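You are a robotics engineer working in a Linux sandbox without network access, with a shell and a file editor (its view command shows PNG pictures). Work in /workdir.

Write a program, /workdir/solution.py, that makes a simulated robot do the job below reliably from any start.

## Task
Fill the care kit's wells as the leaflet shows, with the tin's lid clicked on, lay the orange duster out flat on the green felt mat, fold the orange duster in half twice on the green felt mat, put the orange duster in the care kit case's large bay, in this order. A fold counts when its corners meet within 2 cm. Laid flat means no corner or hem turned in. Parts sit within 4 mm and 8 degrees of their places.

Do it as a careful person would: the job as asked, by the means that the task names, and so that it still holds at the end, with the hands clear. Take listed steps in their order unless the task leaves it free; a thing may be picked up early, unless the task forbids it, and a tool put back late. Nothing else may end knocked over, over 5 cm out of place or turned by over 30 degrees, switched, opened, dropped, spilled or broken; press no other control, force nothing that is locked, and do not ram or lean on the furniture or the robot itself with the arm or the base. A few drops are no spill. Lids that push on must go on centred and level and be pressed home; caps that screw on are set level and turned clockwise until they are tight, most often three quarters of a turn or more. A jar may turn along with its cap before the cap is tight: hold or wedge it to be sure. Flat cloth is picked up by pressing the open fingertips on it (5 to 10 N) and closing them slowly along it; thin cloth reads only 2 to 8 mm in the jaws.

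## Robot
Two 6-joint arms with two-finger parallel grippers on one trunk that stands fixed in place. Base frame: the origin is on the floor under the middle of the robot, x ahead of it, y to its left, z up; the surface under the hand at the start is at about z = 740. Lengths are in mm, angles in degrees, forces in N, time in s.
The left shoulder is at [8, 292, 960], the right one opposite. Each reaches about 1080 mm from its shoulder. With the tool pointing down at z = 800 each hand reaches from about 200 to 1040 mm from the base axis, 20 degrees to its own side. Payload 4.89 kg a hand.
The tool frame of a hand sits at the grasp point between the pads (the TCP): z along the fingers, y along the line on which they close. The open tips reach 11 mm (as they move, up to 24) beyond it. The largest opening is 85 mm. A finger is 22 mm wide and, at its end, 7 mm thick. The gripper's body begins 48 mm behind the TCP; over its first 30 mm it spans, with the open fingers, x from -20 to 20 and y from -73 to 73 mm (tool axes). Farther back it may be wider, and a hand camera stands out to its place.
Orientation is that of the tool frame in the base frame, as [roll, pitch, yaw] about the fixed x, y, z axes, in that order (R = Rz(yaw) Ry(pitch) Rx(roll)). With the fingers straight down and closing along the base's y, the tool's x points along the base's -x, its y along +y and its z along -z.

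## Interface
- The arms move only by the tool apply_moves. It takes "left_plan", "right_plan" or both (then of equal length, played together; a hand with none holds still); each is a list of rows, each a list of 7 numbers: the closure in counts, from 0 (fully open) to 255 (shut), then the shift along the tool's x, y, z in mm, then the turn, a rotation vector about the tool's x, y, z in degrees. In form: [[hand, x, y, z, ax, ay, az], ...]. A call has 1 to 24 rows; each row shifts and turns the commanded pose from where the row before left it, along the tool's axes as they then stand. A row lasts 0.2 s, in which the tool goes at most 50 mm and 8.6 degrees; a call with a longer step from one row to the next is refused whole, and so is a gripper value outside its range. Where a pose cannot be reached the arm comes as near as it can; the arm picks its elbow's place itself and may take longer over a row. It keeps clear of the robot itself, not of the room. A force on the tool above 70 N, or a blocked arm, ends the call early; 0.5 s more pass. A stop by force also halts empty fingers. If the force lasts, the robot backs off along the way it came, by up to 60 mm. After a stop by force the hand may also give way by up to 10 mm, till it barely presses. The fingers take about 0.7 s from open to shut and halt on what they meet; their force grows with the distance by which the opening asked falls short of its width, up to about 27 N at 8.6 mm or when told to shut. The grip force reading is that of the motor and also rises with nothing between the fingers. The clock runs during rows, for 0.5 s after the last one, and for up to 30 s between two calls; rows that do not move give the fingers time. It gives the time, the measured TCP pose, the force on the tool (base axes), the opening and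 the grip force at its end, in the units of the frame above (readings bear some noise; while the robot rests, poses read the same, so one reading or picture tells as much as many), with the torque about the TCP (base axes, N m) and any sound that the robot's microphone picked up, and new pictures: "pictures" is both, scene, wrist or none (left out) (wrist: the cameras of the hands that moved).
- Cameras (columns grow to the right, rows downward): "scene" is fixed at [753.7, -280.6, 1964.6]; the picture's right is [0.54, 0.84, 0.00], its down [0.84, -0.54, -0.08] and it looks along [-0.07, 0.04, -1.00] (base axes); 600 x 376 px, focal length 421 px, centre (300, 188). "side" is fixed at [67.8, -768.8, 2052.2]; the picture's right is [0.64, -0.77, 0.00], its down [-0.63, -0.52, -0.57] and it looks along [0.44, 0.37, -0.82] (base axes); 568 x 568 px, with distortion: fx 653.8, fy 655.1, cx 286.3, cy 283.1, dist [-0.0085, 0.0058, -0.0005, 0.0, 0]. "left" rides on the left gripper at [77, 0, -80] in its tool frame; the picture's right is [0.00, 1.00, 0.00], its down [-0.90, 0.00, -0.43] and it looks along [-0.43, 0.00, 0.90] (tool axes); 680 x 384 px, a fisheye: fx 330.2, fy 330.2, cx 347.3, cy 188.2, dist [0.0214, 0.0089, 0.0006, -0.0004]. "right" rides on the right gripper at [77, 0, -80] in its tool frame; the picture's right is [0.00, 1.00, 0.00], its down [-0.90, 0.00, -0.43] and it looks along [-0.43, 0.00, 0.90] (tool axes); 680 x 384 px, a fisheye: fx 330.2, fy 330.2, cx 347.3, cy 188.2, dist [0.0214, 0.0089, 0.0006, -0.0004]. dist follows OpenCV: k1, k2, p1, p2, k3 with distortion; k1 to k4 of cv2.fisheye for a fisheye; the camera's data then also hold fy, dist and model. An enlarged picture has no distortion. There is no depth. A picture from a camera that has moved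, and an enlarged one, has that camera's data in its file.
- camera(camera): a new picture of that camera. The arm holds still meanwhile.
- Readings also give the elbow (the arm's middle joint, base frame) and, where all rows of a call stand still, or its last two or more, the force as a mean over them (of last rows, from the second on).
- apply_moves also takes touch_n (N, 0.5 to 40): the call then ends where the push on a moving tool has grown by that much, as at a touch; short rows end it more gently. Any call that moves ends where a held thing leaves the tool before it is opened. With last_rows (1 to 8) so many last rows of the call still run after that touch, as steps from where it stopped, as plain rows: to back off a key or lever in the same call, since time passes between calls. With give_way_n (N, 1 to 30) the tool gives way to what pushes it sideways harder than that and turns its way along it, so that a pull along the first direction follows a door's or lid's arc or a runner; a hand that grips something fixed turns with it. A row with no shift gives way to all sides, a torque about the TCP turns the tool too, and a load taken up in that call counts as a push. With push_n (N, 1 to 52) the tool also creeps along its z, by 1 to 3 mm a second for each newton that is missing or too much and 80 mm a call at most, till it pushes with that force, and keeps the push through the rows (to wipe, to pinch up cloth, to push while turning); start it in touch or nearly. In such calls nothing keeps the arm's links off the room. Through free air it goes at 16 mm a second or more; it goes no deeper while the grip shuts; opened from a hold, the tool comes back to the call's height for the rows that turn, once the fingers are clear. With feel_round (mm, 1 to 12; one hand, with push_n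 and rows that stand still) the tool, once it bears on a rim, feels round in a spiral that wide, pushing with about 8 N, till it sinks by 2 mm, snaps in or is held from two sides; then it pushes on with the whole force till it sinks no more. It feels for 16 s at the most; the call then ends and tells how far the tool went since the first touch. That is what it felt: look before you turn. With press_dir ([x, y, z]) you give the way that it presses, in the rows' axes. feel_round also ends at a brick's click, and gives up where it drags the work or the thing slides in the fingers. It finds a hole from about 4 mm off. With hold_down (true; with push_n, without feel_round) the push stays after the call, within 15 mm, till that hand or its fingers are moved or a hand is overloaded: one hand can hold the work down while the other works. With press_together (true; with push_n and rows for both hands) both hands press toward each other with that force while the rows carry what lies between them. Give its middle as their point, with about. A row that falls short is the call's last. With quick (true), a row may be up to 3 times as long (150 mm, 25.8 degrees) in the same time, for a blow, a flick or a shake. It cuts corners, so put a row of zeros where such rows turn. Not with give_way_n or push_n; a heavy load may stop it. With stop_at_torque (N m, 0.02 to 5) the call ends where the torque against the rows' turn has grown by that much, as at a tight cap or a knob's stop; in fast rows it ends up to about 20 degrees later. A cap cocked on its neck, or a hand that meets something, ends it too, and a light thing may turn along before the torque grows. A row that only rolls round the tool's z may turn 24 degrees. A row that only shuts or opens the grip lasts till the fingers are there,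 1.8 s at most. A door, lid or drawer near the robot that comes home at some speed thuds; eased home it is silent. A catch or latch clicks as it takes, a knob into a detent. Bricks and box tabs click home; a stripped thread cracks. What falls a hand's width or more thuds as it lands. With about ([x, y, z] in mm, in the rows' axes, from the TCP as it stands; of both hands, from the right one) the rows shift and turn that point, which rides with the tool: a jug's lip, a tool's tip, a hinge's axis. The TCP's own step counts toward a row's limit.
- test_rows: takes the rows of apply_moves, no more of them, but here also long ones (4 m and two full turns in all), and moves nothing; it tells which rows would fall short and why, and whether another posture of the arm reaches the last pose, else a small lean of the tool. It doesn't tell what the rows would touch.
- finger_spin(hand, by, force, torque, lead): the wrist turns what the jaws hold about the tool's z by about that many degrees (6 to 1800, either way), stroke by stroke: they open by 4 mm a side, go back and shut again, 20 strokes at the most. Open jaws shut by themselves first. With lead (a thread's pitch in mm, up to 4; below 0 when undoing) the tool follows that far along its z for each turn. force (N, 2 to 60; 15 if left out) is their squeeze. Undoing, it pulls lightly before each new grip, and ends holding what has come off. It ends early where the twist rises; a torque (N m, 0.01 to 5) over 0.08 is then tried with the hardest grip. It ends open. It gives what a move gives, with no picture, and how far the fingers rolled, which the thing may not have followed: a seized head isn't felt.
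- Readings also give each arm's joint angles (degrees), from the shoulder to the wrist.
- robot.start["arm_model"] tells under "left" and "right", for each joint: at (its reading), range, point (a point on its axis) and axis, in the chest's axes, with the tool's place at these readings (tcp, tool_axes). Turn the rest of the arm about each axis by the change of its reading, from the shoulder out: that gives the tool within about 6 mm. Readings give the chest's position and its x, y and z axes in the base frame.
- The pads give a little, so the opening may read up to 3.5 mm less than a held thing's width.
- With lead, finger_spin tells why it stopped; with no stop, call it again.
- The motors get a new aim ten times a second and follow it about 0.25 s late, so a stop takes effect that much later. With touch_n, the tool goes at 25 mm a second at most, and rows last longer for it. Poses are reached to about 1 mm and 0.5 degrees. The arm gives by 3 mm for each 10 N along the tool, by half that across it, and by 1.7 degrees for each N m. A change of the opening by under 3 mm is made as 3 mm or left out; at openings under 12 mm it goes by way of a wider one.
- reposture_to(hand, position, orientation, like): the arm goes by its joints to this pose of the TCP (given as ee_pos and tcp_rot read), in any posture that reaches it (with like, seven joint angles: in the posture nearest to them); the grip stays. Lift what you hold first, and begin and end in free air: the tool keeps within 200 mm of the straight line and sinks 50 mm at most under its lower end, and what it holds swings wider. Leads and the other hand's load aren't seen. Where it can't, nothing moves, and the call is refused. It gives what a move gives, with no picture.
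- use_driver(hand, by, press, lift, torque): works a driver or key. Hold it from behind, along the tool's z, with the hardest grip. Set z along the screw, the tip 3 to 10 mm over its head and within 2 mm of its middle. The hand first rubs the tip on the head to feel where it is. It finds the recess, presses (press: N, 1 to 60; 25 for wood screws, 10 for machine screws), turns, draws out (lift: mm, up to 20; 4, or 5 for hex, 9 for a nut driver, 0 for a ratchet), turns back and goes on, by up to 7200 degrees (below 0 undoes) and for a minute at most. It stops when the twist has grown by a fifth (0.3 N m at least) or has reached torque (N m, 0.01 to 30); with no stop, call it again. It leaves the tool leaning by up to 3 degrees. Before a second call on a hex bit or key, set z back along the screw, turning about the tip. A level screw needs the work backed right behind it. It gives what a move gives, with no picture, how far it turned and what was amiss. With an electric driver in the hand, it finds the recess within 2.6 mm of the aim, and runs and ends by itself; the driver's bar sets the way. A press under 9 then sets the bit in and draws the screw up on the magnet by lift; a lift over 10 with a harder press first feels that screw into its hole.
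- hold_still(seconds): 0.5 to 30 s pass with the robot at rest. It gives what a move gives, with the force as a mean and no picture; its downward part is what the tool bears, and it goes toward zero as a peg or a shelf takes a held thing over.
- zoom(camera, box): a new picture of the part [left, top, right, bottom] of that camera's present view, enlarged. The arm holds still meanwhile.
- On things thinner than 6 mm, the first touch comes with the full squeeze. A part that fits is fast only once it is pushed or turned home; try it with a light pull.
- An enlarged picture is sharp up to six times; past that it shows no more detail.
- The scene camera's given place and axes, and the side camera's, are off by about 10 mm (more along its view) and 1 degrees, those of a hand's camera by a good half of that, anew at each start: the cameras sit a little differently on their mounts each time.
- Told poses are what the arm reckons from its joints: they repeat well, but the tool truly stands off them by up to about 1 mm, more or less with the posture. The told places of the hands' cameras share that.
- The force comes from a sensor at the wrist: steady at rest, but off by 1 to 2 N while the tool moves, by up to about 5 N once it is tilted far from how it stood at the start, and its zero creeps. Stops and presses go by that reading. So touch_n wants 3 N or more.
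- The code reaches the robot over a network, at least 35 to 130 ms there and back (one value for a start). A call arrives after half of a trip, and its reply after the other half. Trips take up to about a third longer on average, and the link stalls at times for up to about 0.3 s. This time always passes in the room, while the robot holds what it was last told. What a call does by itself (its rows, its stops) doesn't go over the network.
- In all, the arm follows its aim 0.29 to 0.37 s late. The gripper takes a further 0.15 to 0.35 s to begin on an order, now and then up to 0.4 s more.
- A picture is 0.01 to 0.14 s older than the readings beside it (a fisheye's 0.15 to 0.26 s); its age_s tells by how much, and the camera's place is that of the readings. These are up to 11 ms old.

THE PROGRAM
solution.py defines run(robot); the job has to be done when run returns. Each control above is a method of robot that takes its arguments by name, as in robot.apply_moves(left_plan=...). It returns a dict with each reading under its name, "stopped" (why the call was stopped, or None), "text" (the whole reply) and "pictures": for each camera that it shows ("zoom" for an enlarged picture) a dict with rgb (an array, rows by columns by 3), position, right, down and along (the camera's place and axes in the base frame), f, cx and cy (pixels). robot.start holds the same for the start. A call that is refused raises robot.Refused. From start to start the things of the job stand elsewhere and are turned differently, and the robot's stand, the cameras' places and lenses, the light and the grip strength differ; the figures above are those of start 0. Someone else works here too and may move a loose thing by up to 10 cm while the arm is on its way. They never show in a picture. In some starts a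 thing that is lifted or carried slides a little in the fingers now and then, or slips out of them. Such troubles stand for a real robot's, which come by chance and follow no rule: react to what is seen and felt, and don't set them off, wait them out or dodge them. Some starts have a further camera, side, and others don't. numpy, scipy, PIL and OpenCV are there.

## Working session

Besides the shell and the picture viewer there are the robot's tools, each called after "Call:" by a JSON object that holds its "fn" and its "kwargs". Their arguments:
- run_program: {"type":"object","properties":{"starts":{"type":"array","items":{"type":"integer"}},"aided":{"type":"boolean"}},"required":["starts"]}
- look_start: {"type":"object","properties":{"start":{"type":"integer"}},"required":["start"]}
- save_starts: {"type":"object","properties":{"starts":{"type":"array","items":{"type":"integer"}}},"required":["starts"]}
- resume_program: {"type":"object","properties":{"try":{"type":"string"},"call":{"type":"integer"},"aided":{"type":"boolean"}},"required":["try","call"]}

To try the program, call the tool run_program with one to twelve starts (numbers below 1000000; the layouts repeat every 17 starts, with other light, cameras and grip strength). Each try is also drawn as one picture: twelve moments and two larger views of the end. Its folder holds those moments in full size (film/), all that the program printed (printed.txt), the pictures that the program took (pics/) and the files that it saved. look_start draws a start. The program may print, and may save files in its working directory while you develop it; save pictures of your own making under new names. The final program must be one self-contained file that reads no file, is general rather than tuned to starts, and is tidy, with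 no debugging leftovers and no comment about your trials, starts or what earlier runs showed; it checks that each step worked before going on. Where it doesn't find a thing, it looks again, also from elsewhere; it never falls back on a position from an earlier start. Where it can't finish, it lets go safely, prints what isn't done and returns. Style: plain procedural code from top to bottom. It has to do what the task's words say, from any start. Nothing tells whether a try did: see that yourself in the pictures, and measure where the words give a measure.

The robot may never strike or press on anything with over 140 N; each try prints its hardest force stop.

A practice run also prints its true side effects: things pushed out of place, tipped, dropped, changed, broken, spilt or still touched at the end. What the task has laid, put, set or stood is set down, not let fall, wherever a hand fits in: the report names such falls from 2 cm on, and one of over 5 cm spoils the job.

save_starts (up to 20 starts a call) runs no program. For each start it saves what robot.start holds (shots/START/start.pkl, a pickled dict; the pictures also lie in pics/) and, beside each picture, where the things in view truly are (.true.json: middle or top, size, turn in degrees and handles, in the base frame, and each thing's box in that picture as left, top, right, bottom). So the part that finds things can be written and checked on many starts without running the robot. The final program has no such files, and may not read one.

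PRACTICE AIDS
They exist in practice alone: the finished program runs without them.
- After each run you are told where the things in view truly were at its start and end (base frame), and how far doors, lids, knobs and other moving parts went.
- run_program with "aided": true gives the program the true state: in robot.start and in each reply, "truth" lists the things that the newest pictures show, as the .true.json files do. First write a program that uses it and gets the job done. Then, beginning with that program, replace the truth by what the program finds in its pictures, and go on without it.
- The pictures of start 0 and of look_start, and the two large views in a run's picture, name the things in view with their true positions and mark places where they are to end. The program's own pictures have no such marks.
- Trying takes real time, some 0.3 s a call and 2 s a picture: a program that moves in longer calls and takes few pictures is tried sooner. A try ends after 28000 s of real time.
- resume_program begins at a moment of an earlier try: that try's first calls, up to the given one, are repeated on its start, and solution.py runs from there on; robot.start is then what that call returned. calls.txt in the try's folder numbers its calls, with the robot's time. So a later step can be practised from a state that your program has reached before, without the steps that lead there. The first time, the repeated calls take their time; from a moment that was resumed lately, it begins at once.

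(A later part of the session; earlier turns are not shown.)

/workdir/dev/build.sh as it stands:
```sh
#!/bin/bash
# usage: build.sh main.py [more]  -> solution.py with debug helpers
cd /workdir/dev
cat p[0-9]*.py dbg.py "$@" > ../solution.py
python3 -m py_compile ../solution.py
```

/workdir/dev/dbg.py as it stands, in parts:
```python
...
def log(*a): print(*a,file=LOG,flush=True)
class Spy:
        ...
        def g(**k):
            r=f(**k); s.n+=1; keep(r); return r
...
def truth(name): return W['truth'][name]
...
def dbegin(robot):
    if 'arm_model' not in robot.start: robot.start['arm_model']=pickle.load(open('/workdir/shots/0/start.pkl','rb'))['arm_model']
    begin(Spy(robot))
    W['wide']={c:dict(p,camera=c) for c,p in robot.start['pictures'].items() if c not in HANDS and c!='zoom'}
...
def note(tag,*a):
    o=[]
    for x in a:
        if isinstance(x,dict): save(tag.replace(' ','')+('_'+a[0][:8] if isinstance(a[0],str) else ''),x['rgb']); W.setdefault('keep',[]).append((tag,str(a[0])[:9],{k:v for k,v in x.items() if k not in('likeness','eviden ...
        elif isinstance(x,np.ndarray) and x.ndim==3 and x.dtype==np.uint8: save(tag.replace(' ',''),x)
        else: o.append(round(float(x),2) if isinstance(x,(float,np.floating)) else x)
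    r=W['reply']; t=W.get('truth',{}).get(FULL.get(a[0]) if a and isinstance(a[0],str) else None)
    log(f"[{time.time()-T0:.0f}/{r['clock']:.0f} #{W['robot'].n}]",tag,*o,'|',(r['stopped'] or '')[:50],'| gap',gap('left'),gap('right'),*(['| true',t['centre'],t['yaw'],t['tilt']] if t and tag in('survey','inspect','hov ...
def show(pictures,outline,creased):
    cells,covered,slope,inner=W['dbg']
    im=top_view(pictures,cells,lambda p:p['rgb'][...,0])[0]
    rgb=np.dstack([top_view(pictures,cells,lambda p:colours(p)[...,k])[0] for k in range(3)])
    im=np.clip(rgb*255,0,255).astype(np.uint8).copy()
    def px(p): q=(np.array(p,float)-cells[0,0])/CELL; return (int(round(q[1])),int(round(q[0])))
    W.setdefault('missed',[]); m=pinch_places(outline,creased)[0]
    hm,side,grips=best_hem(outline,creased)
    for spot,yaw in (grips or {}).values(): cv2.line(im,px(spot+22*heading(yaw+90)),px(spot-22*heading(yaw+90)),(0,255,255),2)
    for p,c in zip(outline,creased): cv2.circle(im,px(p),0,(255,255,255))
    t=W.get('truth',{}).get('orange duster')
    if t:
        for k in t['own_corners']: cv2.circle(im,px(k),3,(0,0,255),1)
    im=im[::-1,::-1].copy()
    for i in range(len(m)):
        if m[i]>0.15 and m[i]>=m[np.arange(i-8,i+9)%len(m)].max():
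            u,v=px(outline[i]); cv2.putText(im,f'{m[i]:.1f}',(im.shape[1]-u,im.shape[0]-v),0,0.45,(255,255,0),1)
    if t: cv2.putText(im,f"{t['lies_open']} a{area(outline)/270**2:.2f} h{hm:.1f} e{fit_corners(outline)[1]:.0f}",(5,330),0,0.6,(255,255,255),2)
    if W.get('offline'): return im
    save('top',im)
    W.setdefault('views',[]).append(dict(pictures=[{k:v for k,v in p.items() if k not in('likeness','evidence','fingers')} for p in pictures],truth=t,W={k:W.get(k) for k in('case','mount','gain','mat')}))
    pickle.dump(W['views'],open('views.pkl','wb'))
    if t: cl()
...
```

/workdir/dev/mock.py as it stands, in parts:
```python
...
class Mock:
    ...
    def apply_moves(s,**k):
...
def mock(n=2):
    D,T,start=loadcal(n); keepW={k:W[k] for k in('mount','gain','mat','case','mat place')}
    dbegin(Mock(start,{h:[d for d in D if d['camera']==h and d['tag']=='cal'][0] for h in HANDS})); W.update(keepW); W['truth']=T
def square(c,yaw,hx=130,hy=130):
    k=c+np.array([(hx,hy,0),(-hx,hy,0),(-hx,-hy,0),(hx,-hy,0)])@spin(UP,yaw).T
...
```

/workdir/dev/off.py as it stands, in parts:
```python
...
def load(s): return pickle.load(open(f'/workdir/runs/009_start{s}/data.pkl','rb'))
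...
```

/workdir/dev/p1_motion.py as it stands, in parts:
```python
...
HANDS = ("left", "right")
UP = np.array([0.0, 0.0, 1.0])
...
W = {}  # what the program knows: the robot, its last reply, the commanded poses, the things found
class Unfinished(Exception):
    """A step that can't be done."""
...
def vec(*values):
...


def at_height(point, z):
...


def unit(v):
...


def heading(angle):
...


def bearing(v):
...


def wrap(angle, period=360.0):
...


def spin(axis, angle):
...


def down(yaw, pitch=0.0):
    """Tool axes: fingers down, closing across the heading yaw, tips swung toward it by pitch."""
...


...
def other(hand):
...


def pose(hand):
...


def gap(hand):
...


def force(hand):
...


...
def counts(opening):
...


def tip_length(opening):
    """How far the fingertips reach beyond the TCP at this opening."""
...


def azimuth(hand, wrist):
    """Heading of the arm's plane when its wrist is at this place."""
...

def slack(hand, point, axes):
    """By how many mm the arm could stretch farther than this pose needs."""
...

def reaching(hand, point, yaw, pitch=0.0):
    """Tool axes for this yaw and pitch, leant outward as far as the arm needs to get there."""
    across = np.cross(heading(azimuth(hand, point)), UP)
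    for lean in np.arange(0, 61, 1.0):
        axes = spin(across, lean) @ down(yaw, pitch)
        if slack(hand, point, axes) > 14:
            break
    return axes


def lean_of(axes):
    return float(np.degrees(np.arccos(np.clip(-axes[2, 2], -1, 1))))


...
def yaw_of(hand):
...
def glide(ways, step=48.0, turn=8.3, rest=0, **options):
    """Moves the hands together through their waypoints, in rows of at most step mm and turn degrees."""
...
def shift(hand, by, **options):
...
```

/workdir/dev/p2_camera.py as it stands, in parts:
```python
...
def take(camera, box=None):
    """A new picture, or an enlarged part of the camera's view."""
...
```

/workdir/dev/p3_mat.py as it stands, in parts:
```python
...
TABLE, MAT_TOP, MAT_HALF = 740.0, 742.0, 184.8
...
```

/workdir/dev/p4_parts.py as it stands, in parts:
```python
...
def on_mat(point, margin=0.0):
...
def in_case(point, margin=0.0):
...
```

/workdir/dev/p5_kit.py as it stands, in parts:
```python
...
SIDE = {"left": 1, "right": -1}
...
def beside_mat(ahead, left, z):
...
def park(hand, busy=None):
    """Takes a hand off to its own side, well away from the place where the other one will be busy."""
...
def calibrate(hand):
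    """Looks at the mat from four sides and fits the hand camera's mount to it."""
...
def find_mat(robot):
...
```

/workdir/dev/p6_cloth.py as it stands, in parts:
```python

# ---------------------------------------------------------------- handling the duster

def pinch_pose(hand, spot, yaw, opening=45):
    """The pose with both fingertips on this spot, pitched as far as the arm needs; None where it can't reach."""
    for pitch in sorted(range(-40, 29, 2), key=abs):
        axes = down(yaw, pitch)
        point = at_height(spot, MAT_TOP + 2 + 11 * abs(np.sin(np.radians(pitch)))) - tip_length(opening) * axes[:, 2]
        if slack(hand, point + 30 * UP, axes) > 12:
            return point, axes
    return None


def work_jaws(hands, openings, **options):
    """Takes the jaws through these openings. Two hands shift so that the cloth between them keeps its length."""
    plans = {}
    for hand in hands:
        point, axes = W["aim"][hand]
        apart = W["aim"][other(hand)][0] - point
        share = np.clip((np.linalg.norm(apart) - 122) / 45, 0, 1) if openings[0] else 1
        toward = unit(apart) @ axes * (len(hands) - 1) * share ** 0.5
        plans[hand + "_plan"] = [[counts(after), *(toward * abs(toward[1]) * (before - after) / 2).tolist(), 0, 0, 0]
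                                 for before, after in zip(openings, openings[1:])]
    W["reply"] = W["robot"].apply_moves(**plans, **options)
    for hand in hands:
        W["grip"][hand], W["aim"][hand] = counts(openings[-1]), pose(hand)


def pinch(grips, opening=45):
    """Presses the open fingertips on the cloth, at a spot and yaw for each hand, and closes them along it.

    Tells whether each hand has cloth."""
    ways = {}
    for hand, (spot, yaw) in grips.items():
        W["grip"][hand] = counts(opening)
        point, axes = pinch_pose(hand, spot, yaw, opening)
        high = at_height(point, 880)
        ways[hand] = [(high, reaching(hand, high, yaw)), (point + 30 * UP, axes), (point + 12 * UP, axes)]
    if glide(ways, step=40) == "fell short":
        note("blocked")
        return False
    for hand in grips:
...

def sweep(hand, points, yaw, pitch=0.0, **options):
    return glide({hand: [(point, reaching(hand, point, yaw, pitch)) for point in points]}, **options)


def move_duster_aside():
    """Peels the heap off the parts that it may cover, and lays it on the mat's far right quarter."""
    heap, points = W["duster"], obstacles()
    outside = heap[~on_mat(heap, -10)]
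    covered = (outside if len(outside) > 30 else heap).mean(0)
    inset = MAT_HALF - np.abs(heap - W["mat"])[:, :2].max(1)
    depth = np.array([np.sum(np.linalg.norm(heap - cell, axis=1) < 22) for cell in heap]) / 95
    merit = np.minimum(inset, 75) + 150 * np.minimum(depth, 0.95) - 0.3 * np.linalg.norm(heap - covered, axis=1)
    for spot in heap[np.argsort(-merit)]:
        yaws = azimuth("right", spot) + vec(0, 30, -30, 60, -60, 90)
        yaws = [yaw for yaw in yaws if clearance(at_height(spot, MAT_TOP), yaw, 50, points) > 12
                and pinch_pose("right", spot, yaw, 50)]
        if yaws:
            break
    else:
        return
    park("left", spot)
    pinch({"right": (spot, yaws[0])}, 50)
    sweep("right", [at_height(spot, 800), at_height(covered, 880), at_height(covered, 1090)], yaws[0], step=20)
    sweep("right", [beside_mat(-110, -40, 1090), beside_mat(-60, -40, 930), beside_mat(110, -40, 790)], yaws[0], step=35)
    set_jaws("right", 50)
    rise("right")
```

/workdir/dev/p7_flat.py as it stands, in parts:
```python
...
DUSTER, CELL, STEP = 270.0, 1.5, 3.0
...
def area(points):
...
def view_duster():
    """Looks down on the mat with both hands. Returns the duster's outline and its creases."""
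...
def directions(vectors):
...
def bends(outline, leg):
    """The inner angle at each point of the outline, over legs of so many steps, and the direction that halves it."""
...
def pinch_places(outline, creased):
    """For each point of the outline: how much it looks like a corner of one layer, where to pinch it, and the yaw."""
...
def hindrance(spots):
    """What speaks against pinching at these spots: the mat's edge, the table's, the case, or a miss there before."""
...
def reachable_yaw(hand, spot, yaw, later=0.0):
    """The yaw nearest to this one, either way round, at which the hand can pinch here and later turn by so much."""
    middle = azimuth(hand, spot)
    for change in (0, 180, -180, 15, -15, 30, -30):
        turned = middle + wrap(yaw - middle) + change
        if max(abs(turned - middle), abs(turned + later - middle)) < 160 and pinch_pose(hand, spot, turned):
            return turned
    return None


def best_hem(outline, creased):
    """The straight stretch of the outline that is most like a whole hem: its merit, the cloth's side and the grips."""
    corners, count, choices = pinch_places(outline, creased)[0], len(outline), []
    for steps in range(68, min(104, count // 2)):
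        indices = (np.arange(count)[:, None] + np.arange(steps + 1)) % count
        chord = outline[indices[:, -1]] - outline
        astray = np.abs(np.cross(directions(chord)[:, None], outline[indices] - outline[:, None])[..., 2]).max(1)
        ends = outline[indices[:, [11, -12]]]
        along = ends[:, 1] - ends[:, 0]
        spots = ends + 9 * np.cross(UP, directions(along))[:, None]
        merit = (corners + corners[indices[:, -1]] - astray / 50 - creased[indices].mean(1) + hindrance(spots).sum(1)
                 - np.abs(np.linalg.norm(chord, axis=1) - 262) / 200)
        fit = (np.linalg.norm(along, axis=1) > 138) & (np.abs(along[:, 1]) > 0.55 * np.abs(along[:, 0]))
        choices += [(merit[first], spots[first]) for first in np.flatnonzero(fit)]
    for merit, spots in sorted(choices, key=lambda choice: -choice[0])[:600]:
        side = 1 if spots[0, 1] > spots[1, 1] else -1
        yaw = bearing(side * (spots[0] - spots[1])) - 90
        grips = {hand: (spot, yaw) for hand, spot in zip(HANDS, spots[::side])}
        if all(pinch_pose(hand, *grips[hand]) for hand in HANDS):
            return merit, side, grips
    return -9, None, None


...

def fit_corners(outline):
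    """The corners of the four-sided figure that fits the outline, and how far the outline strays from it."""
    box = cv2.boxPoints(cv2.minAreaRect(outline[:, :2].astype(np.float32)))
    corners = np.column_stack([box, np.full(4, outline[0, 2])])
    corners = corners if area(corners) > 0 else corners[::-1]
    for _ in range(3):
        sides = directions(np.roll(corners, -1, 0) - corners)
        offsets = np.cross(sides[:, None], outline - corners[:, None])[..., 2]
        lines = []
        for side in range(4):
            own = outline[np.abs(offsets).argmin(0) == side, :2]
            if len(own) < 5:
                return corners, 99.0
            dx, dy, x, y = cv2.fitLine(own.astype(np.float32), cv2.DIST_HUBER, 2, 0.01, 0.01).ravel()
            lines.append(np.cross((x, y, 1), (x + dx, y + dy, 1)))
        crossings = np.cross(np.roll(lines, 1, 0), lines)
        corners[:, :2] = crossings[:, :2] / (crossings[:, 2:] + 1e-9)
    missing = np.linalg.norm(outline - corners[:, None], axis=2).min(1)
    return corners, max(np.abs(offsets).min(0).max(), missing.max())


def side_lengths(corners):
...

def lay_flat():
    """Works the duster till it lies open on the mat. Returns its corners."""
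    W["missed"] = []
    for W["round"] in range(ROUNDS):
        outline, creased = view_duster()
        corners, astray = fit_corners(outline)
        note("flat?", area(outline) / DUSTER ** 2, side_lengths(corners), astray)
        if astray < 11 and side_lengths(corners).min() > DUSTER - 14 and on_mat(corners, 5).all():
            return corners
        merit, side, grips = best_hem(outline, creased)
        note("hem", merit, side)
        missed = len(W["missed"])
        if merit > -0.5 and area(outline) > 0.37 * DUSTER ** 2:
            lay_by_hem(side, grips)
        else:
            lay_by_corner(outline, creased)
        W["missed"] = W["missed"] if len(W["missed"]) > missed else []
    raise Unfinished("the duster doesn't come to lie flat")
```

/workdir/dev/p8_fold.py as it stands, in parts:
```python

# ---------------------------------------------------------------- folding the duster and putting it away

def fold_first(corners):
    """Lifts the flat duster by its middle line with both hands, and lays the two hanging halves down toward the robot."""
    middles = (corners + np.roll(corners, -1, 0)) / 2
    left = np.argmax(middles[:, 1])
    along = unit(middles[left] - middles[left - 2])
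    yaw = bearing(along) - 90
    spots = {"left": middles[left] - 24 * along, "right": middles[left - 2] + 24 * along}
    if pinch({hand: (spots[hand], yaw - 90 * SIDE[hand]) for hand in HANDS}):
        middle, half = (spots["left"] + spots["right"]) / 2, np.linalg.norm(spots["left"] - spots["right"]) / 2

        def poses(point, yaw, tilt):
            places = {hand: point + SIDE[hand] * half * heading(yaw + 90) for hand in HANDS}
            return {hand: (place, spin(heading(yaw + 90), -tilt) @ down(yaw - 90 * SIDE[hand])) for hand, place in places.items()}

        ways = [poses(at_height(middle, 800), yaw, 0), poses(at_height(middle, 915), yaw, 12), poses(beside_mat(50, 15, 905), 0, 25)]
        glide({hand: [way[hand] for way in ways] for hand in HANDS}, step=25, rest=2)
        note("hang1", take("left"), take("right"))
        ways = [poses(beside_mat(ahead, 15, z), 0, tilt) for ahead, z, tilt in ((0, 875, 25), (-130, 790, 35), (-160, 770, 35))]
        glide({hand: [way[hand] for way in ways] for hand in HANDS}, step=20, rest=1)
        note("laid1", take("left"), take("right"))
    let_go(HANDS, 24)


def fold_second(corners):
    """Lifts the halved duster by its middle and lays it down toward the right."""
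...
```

```bash
cd /workdir/dev; mkdir -p old; cp p6_cloth.py old/p6_v19.txt; cp p7_flat.py old/p7_v19.txt; cp p8_fold.py old/p8_v19.txt
python3 - <<'EOF'
s=open('p6_cloth.py').read()
tail=s[s.index('def sweep('):]
tail=tail.replace('pinch({"right": (spot, yaws[0])}, 50)','pinch({"right": (spot, yaws[0], 0)}, opening=50)')
head='''

# ---------------------------------------------------------------- handling the duster

def pinch_pose(hand, spot, yaw, wanted=0, opening=45):
    """The pose with both fingertips on this spot, pitched as wanted or as the arm needs; None where it can't reach."""
    for pitch in sorted(range(-40, 29, 2), key=lambda pitch: abs(pitch - wanted)):
        axes = down(yaw, pitch)
        tips = at_height(spot, MAT_TOP + 2 + 11 * abs(np.sin(np.radians(pitch)))) + np.clip(pitch / 2, -6, 6) * heading(yaw)
        point = tips - tip_length(opening) * axes[:, 2]
        if slack(hand, point + 30 * UP, axes) > 12:
            return point, axes, pitch
    return None


def work_jaws(hands, openings, anchor=None, **options):
    """Takes the jaws through these openings. The finger that lies toward a hand's anchor stays where it is."""
    plans = {}
    for hand in hands:
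        toward = anchor[hand] @ W["aim"][hand][1] if anchor else np.zeros(3)
        plans[hand + "_plan"] = [[counts(after), *(toward * (before - after) / 2).tolist(), 0, 0, 0]
                                 for before, after in zip(openings, openings[1:])]
    W["reply"] = W["robot"].apply_moves(**plans, **options)
    for hand in hands:
        W["grip"][hand], W["aim"][hand] = counts(openings[-1]), pose(hand)


def lift(hands, by, **options):
    return glide({hand: [(W["aim"][hand][0] + by * UP, W["aim"][hand][1])] for hand in hands}, **options)


def touch_down(hands, depth=24):
    for hand in hands:
        shift(hand, -depth * UP, step=4, touch_n=4)


def pinch(grips, anchor=None, opening=45):
    """Presses the open fingertips on the cloth, at a spot, yaw and pitch for each hand, and closes them along it.

    Tells whether each hand has cloth."""
    ways, W["pitch"] = {}, {}
    for hand, (spot, yaw, pitch) in grips.items():
        W["grip"][hand] = counts(opening)
        point, axes, W["pitch"][hand] = pinch_pose(hand, spot, yaw, pitch, opening)
        high = at_height(point, 880)
        ways[hand] = [(high, reaching(hand, high, yaw, pitch)), (point + 30 * UP, axes), (point + 12 * UP, axes)]
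    if glide(ways, step=40) == "fell short":
        note("blocked")
        return False
    touch_down(grips)
    work_jaws(grips, (opening, *np.linspace(opening, 14, 5), 0), anchor, push_n=7)
    note("pinch", *[(hand, (pose(hand)[0] - W["mat"]).round().tolist(), W["pitch"][hand]) for hand in grips])
    lift(grips, 8, step=4)
    return all(gap(hand) > 0.7 for hand in grips)


def let_go(hands, opening=45):
    """Opens the jaws and draws the hands back off the cloth."""
    work_jaws(hands, np.linspace(0, opening, 4))
    ways = {}
    for hand in hands:
        point, axes = W["aim"][hand]
        ways[hand] = [(point - 30 * axes[:, 2] + up * UP, axes) for up in (0, 40)]
    glide(ways, step=20)


def pair_of_hands():
    """The point between the two hands and how far apart they are."""
    left, right = (pose(hand)[0] for hand in HANDS)
    return (left + right) / 2, np.linalg.norm((left - right)[:2])


def together(ways, span, across, **options):
    """Moves both hands, span apart, with their middle through the ways: a point, a yaw and a tilt each.

    Their jaws close across the line between them, or along it."""
    poses = {hand: [] for hand in HANDS}
    for (middle, yaw, tilt), hand in itertools.product(ways, HANDS):
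        point, own = middle + SIDE[hand] * span / 2 * heading(yaw + 90), yaw - 90 * SIDE[hand] * across
        axes = spin(heading(yaw + 90), -tilt) @ down(own, W["pitch"][hand] * across)
        poses[hand].append((point, leant(hand, point, axes)))
    return glide(poses, **options)


'''
open('p6_cloth.py','w').write(head+tail)

s=open('p1_motion.py').read()
a=s.index('def reaching('); b=s.index('def lean_of(')
s=s[:a]+'''def leant(hand, point, axes):
    """These tool axes, leant outward as far as the arm needs to get to this point."""
    across = np.cross(heading(azimuth(hand, point)), UP)
    for lean in np.arange(0, 61, 1.0):
        if slack(hand, point, spin(across, lean) @ axes) > 14:
            break
    return spin(across, lean) @ axes


def reaching(hand, point, yaw, pitch=0.0):
    return leant(hand, point, down(yaw, pitch))


'''+s[b:]
open('p1_motion.py','w').write(s)

s=open('p7_flat.py').read()
a=s.index('def best_hem('); b=s.index('def fit_corners(')
mid='''def hem_grips(outline, first, steps, across):
    """Where two hands take stretches of the outline, so many steps long, that begin at these points."""
    inner = np.tan(np.radians(np.clip(bends(outline, 14)[0], 45, 89.9)))
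    inset = np.round(np.clip(13 + 45 / inner, 13, 42) / STEP).astype(int) if across else np.full(len(outline), 11)
    last = (first + steps) % len(outline)
    ends = outline[np.column_stack([first + inset[first], last - inset[last]]) % len(outline)]
    chord = outline[(last - 8) % len(outline)] - outline[(first + 8) % len(outline)]
    return ends + (31 if across else 9) * np.cross(UP, directions(chord))[:, None]


def best_hem(outline, creased, across):
    """The straight stretch of the outline that is most like a whole hem: its merit, the cloth's side and the grips."""
    corners, count, choices = pinch_places(outline, creased)[0], len(outline), []
    for steps in range(56, min(104, count // 2)):
        indices = (np.arange(count)[:, None] + np.arange(steps + 1)) % count
        chord = outline[indices[:, -1]] - outline
        astray = np.abs(np.cross(directions(chord)[:, None], outline[indices] - outline[:, None])[..., 2]).max(1)
        spots = hem_grips(outline, np.arange(count), steps, across)
        along = spots[:, 1] - spots[:, 0]
        merit = (corners + corners[indices[:, -1]] - astray / 50 - creased[indices].mean(1) + hindrance(spots).sum(1)
                 - np.abs(np.linalg.norm(chord, axis=1) - 262) / 200)
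        fit = (np.linalg.norm(along, axis=1) > (115 if across else 138)) & (np.abs(along[:, 1]) > 0.55 * np.abs(along[:, 0]))
        choices += [(merit[first], spots[first]) for first in np.flatnonzero(fit)]
    for merit, spots in sorted(choices, key=lambda choice: -choice[0])[:600]:
        side = 1 if spots[0, 1] > spots[1, 1] else -1
        yaw = bearing(side * (spots[0] - spots[1])) - 90
        pitch = 12 * (across and np.linalg.norm(spots[0] - spots[1]) < 160)
        grips = {hand: (spot, yaw - 90 * SIDE[hand] * across, pitch) for hand, spot in zip(HANDS, spots[::side])}
        if all(pinch_pose(hand, *grips[hand]) for hand in HANDS):
            return merit, side, grips
    return -9, None, None


def over_mat(*ways):
    return [(beside_mat(ahead, 20, z), 0, 0) for ahead, z in ways]


def bring_back(hands):
    """Lets the duster down on the middle of the mat after a move that was cut short."""
    note("BRING BACK")
    for z in (1060, 800):
        points = {hand: beside_mat(-40, 20 + 70 * SIDE[hand] * (len(hands) - 1), z) for hand in hands}
        lift(hands, 1060 - W["aim"][hands[0]][0][2] if z > 900 else 0)
        glide({hand: [(point, reaching(hand, point, yaw_of(hand)))] for hand, point in points.items()})
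    let_go(hands)


def lay_by_hem(side, grips, across):
    """Lifts the duster by a hem, pulls that taut, and draws the duster over the mat with the same face up."""
    line = grips["left"][0] - grips["right"][0]
    yaw = bearing(line) - 90
    share = np.clip((np.linalg.norm(line) - 122) / 45, 0, 1) ** 0.5
    anchor = {hand: side * heading(yaw) if across else -share * SIDE[hand] * unit(line) for hand in HANDS}
    if not pinch(grips, anchor):
        W["missed"] += [grip[0] for grip in grips.values()]
        return let_go(HANDS)
    middle, span = pair_of_hands()
    middle = at_height(middle, 860) + 40 * side * heading(yaw)
    ways = [(middle, yaw, 0), (at_height((middle + beside_mat(-100, 20, 0)) / 2, 1000), yaw / 2, 0), *over_mat((-110, 1060))]
    if together(ways, span, across, step=35):
        return bring_back(HANDS)
    glide({hand: [(W["aim"][hand][0] + SIDE[hand] * vec(0, 345 - span, 0) / 2, W["aim"][hand][1])] for hand in HANDS},
          step=4, touch_n=3.5)
    taut = pair_of_hands()[1] - 5
    note("stretch", side, across, span, taut)
    if together(over_mat((-265, 1060), (-265, 880)), taut, across):
        return bring_back(HANDS)
    if side < 0:
        if together(over_mat((-265, 830), (-190, 795), (50, 785), (70, 774)), taut, across, step=35):
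            return bring_back(HANDS)
        touch_down(HANDS, 14)
        anchor = {hand: vec(-1, 0, 0) if across else vec(0, -SIDE[hand], 0) for hand in HANDS}
        work_jaws(HANDS, np.linspace(0, 60, 7), anchor, push_n=4)
        lift(HANDS, 70, step=25)
    else:
        if (together(over_mat((-200, 870), (100, 880), (170, 960), (180, 1040)), taut, across, step=35, rest=2)
                or together(over_mat((-50, 810), (-200, 785), (-280 + 25 * across, 770)), taut, across, step=35)):
            return bring_back(HANDS)
        let_go(HANDS)
        draw_back(view_duster()[0])


def draw_back(outline):
    """Presses on the duster's two far corners and slides it in over the table's edge, which smooths its near hem."""
    spots = {}
    for hand in HANDS:
        outward = heading(45 * SIDE[hand])
        spots[hand] = outline[np.argmax(outline @ outward)] - 32 * outward
    if spots["left"][1] - spots["right"][1] < 130:
        return
    travel = vec(W["mat"][0] + 84 - (spots["left"][0] + spots["right"][0]) / 2, 0, 0)
    poses = {}
    for hand, spot in spots.items():
        W["grip"][hand] = counts(12)
        axes = reaching(hand, at_height(spot + travel, 770), 0)
        point = at_height(spot, MAT_TOP + 2 + 11 * np.sin(np.radians(lean_of(axes)))) - tip_length(12) * axes[:, 2]
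        poses[hand] = [(point + up * UP, axes) for up in (90, 12)]
    glide(poses)
    touch_down(HANDS)
    glide({hand: [(W["aim"][hand][0] + travel, W["aim"][hand][1])] for hand in HANDS}, step=12, push_n=4)
    note("drawn back", travel, force("left"), force("right"))
    lift(HANDS, 70, step=25)


def lay_by_corner(outline, creased):
    """Lifts the duster by its likeliest corner, so that it falls out of its folds, and draws it over the mat."""
    merits, spots, yaws = pinch_places(outline, creased)
    aside = 50 * in_case(beside_mat(55, -120, 0), 70)
    start = beside_mat(-265, aside + 195, 1110)
    hands = HANDS if np.linalg.norm((start - W["base"]["left"])[:2]) < 380 else HANDS[::-1]
    for index, hand in itertools.product(np.argsort(-merits - hindrance(spots)), hands):
        spot, yaw = spots[index], reachable_yaw(hand, spots[index], yaws[index])
        if yaw is not None:
            break
    note("corner", hand, merits[index])
    park(other(hand), spot)
    if not pinch({hand: (spot, yaw, 0)}):
        W["missed"].append(spot)
        return let_go([hand])
    inward, middle = heading(yaws[index]), azimuth(hand, W["mat"])
    course = middle + np.clip(wrap(-48 + yaw - yaws[index] - middle), -140, 140)
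    ways = ((-265, aside + 195, 830), (-190, aside + 125, 795), (45, aside - 110, 785), (55, aside - 120, 770))
    if (sweep(hand, [at_height(spot + 30 * inward, 880), at_height(spot + 40 * inward, 1110)], yaw, step=35)
            or sweep(hand, [start], course, rest=2) or sweep(hand, [beside_mat(*way) for way in ways], course, step=35)):
        return bring_back([hand])
    let_go([hand])


'''
tail=s[b:s.index('def lay_flat(')]+'''def lay_flat():
    """Works the duster till it lies open on the mat. Returns its corners."""
    W["missed"], by_corner = [], 0
    for W["round"] in range(ROUNDS):
        outline, creased = view_duster()
        corners, astray = fit_corners(outline)
        share = area(outline) / DUSTER ** 2
        note("flat?", share, side_lengths(corners), astray)
        if astray < 11 and side_lengths(corners).min() > DUSTER - 14 and on_mat(corners, 5).all():
            return corners
        across = bool(share > 0.56 or ACROSS())
        merit, side, grips = best_hem(outline, creased, across)
        note("hem", merit, side)
        missed = len(W["missed"])
        if grips and merit > -0.3 - 0.5 * by_corner and share > 0.4 - 0.04 * by_corner:
            lay_by_hem(side, grips, across)
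            by_corner = 0
        else:
            lay_by_corner(outline, creased)
            by_corner += 1
        W["missed"] = W["missed"] if len(W["missed"]) > missed else []
    view_duster()
    raise Unfinished("the duster doesn't come to lie flat")
'''
s=s[:a]+mid+tail
s=s.replace('and pinch_pose(hand, spot, turned)','and pinch_pose(hand, spot, turned)')
open('p7_flat.py','w').write(s)

open('p8_fold.py','w').write('''

# ---------------------------------------------------------------- folding the duster and putting it away

def fold(corners, near_yaw, pitches, end, lay_yaw):
    """Lifts the duster with both hands by its middle line, and lays the two hanging halves down on each other.

    The line lies about across the heading near_yaw; it ends at the point end, having come against the heading lay_yaw."""
    middles = (corners + np.roll(corners, -1, 0)) / 2
    left = np.argmax(middles @ heading(near_yaw + 90))
    along = unit(middles[left] - middles[left - 2])
    yaw = near_yaw + wrap(bearing(along) - 90 - near_yaw)
    spots = (middles[left] - 14 * along, middles[left - 2] + 14 * along)
    if not pinch({hand: (spot, yaw - 90 * SIDE[hand], pitch) for hand, spot, pitch in zip(HANDS, spots, pitches)}):
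        return let_go(HANDS)
    middle, span = pair_of_hands()

    def way(back, z, tilt):
        return at_height(end + back * heading(lay_yaw), z), lay_yaw, tilt

    together([(at_height(middle, 800), yaw, 0), (at_height(middle, 900), yaw, 0), way(190, 900, 15)], span, True, step=20, rest=3)
    note("hang", take("left"), take("right"))
    together([way(160, 872, 20), way(40, 785, 35), way(0, 771, 35)], span, True, step=15, rest=1)
    note("laid", take("left"), take("right"))
    let_go(HANDS, 20)
''')
s=open('dbg.py').read()
s=s.replace("hm,side,grips=best_hem(outline,creased)\n    for spot,yaw in","hm,side,grips=best_hem(outline,creased,bool(area(outline)>0.56*270**2 or ACROSS()))\n    for spot,yaw,_ in")
open('dbg.py','w').write(s)
open('y2.py','w').write('''ROUNDS=5
def ACROSS(): return W.get('odd',0)
def folds(corners):
    fold(corners,0,(0,0),beside_mat(-140,55,0),-18)
    outline,_=view_duster(); corners,astray=fit_corners(outline); note('fold1',side_lengths(corners),astray)
    fold(corners,72,(22,6),beside_mat(-75,-70,0),72)
    outline,_=view_duster(); corners,astray=fit_corners(outline); note('fold2',side_lengths(corners),astray)
def run(robot):
    resumed='arm_model' not in robot.start
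    dbegin(robot); log('wall',time.strftime('%X'))
    try:
        if resumed:
            W.update(pickle.load(open('/workdir/runs/019_start6/views.pkl','rb'))[-1]['W']); W['missed']=[]
            outline,_=view_duster(); corners,astray=fit_corners(outline)
        else:
            find_mat(robot); park('right'); calibrate('left'); park('left'); calibrate('right')
            t=truth('care kit case'); W['case']=vec(*t['centre'][:2],740,t['yaw'])
            W['odd']=int(round(W['mat'][0]/50))%2
            W['pitch']=dict(left=22,right=6)
            for h in HANDS: W['grip'][h]=counts(45)
            for yaw,span in ((0,240),(50,200),(50,110),(72,110),(72,85),(85,110),(0,240)):
                why=together([(beside_mat(-75,30,900),yaw,0)],span,True); note('pairtest',yaw,span,why,pair_of_hands()[1])
            corners=lay_flat()
        folds(corners)
    except Unfinished as e: log('UNFINISHED',e)
    except Exception:
        import traceback; log(traceback.format_exc())
    log('wall',time.strftime('%X'))
''')
EOF
cat off.py; cat > /tmp/a.py <<'EOF'
exec(open('/workdir/dev/mock.py').read())
exec(open('/workdir/dev/y2.py').read())
ROUNDS=2
for n in (4,13,2):
    mock(n); print(n,W['mat']); W['missed']=[]; W['odd']=n%2
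    try: lay_flat()
    except Unfinished as e: print(e)
    for yaw in (0,30):
      for across in (False,True):
        k,o=square(beside_mat(-40,20,745),yaw,135,135); c=np.zeros(len(o))
        t=time.time(); m,side,g=best_hem(o,c,across); print(yaw,round(m,2),side,[((x[0]-W['mat']).round(),x[1]) for x in g.values()],round(time.time()-t,1))
        lay_by_hem(side,g,across); lay_by_hem(-side,g,across)
    k,o=square(beside_mat(-30,20,745),3,135,135); fold(k,0,(0,0),beside_mat(-140,55,0),-18); print(W['pitch'])
    k,o=square(beside_mat(-76,34,745),-18,67,135); fold(k,72,(22,6),beside_mat(-75,-70,0),72); print(W['pitch'])
    bring_back(HANDS); bring_back(['right'])
EOF
python3 /tmp/a.py 2>&1 | tail -40; ./build.sh y2.py
```

```text
import sys,pickle,glob,json,time
for f in sorted(glob.glob('/workdir/dev/p[0-9]*.py')): exec(open(f).read())
from PIL import Image
np.set_printoptions(suppress=True,linewidth=200,precision=2)
W['mount']={}; W['gain']={}
STARTS=[17,2,3,4,5,8,9,11,12,13,14,24]
def load(s): return pickle.load(open(f'/workdir/runs/009_start{s}/data.pkl','rb'))
def loadcal(s):
    W.update(pickle.load(open(f'/workdir/dev/cal{s}.pkl','rb'))); return load(s)
def montage(ims,cols,out,scale=1):
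    ims=[i if i.dtype==np.uint8 else np.clip(i*255,0,255).astype(np.uint8) for i in ims]
    h=max(i.shape[0] for i in ims); w=max(i.shape[1] for i in ims)
    rows=-(-len(ims)//cols); M=np.zeros((rows*h,cols*w,3),np.uint8)
    for k,i in enumerate(ims):
        if i.ndim==2: i=np.dstack([i]*3)
        M[k//cols*h:k//cols*h+i.shape[0],k%cols*w:k%cols*w+i.shape[1]]=i
    if scale!=1: M=cv2.resize(M,None,fx=scale,fy=scale,interpolation=cv2.INTER_AREA if scale<1 else cv2.INTER_CUBIC)
    Image.fromarray(M).save('/workdir/pics/'+out)
def truths(s):
    T={}
    for f in glob.glob(f'/workdir/shots/{s}/pics/*.true.json'):
        j=json.load(open(f))
        for t in (j if isinstance(j,list) else j.get('things',j)): T[t['name']]=t
    return T
W['base']={'left':vec(60,420,960),'right':vec(60,-420,960)}
FULL=dict(tin='beeswax tin',lid='beeswax tin lid',brush='buffing brush',slicker='edge slicker',eraser='suede eraser',dauber='wool dauber',dye='leather dye bottle',oil='leather oil bottle')
def tpose(T,n):
    t=T[FULL[n]]; return vec(*t['centre'][:2],t['foot_top_z'][0]), t['yaw']+(90 if n=='eraser' else 0)
REACH left [100. 190.  88.] -18
REACH right [ 100. -150.   41.] -13
REACH right [ 100. -150.   65.] -15
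REACH right [ 100. -150.   88.] -17
30 1.92 -1 [(array([ 18., 171.,   3.]), 30.000000000000014), (array([120.,  -5.,   3.]), 30.000000000000014)] 0.1
REACH left [ 95. 189.  91.] -14
REACH left [ 89. 188.  95.] -10
REACH left [ 84. 186.  98.] -6
REACH left [ 78. 185. 101.] -3
REACH left [ 73. 184. 105.] 1
REACH right [ 101. -140.   91.] -14
REACH right [ 102. -131.   95.] -10
REACH right [ 104. -121.   98.] -7
REACH right [ 105. -112.  101.] -4
REACH right [ 106. -102.  105.] -1
REACH right [107. -93. 108.] 2
30 1.62 1 [(array([-192.,   75.,    3.]), -59.999999999999986), (array([ -69., -139.,    3.]), 120.00000000000001)] 0.1
REACH left [ 85. 190.  18.] 3
REACH left [ 90. 190.  18.] -2
REACH left [ 95. 190.  18.] -7
REACH left [100. 190.  18.] -12
REACH right [  90. -150.   18.] -1
REACH right [  95. -150.   18.] -6
REACH right [ 100. -150.   18.] -11
REACH left [100. 190.  41.] -13
REACH left [100. 190.  65.] -15
REACH left [100. 190.  88.] -18
REACH right [ 100. -150.   41.] -13
REACH right [ 100. -150.   65.] -15
REACH right [ 100. -150.   88.] -17
{'left': 0, 'right': 0}
{'left': 22, 'right': 6}
2 [ 719.8 -129.2  742. ]
the duster doesn't come to lie flat
0 1.92 1 [(array([-166.,  122.,    3.]), 0.0), (array([-166.,  -82.,    3.]), 0.0)] 0.1
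0 1.92 1 [(array([-144.,  143.,    3.]), -90.0), (array([-144., -103.,    3.]), 90.0)] 0.1
30 1.92 -1 [(array([ 18., 171.,   3.]), 30.000000000000014), (array([120.,  -5.,   3.]), 30.000000000000014)] 0.1
30 1.92 -1 [(array([-11., 179.,   3.]), -59.999999999999986), (array([112., -35.,   3.]), 120.00000000000001)] 0.1
{'left': 0, 'right': 0}
{'left': 22, 'right': 6}
```

```bash
cd /workdir/dev; python3 - <<'EOF'
s=open('p6_cloth.py').read()
s=s.replace('''    return glide({hand: [(W["aim"][hand][0] + by * UP, W["aim"][hand][1])] for hand in hands}, **options)
''','''    points = {hand: W["aim"][hand][0] + by * UP for hand in hands}
    return glide({hand: [(point, leant(hand, point, W["aim"][hand][1], 6))] for hand, point in points.items()}, **options)
''')
open('p6_cloth.py','w').write(s)
s=open('p1_motion.py').read()
s=s.replace('def leant(hand, point, axes):','def leant(hand, point, axes, spare=14):').replace('spin(across, lean) @ axes) > 14:','spin(across, lean) @ axes) > spare:')
open('p1_motion.py','w').write(s)
EOF
python3 /tmp/a.py 2>&1 | grep -c REACH; ./build.sh y2.py
```

```text
49
```

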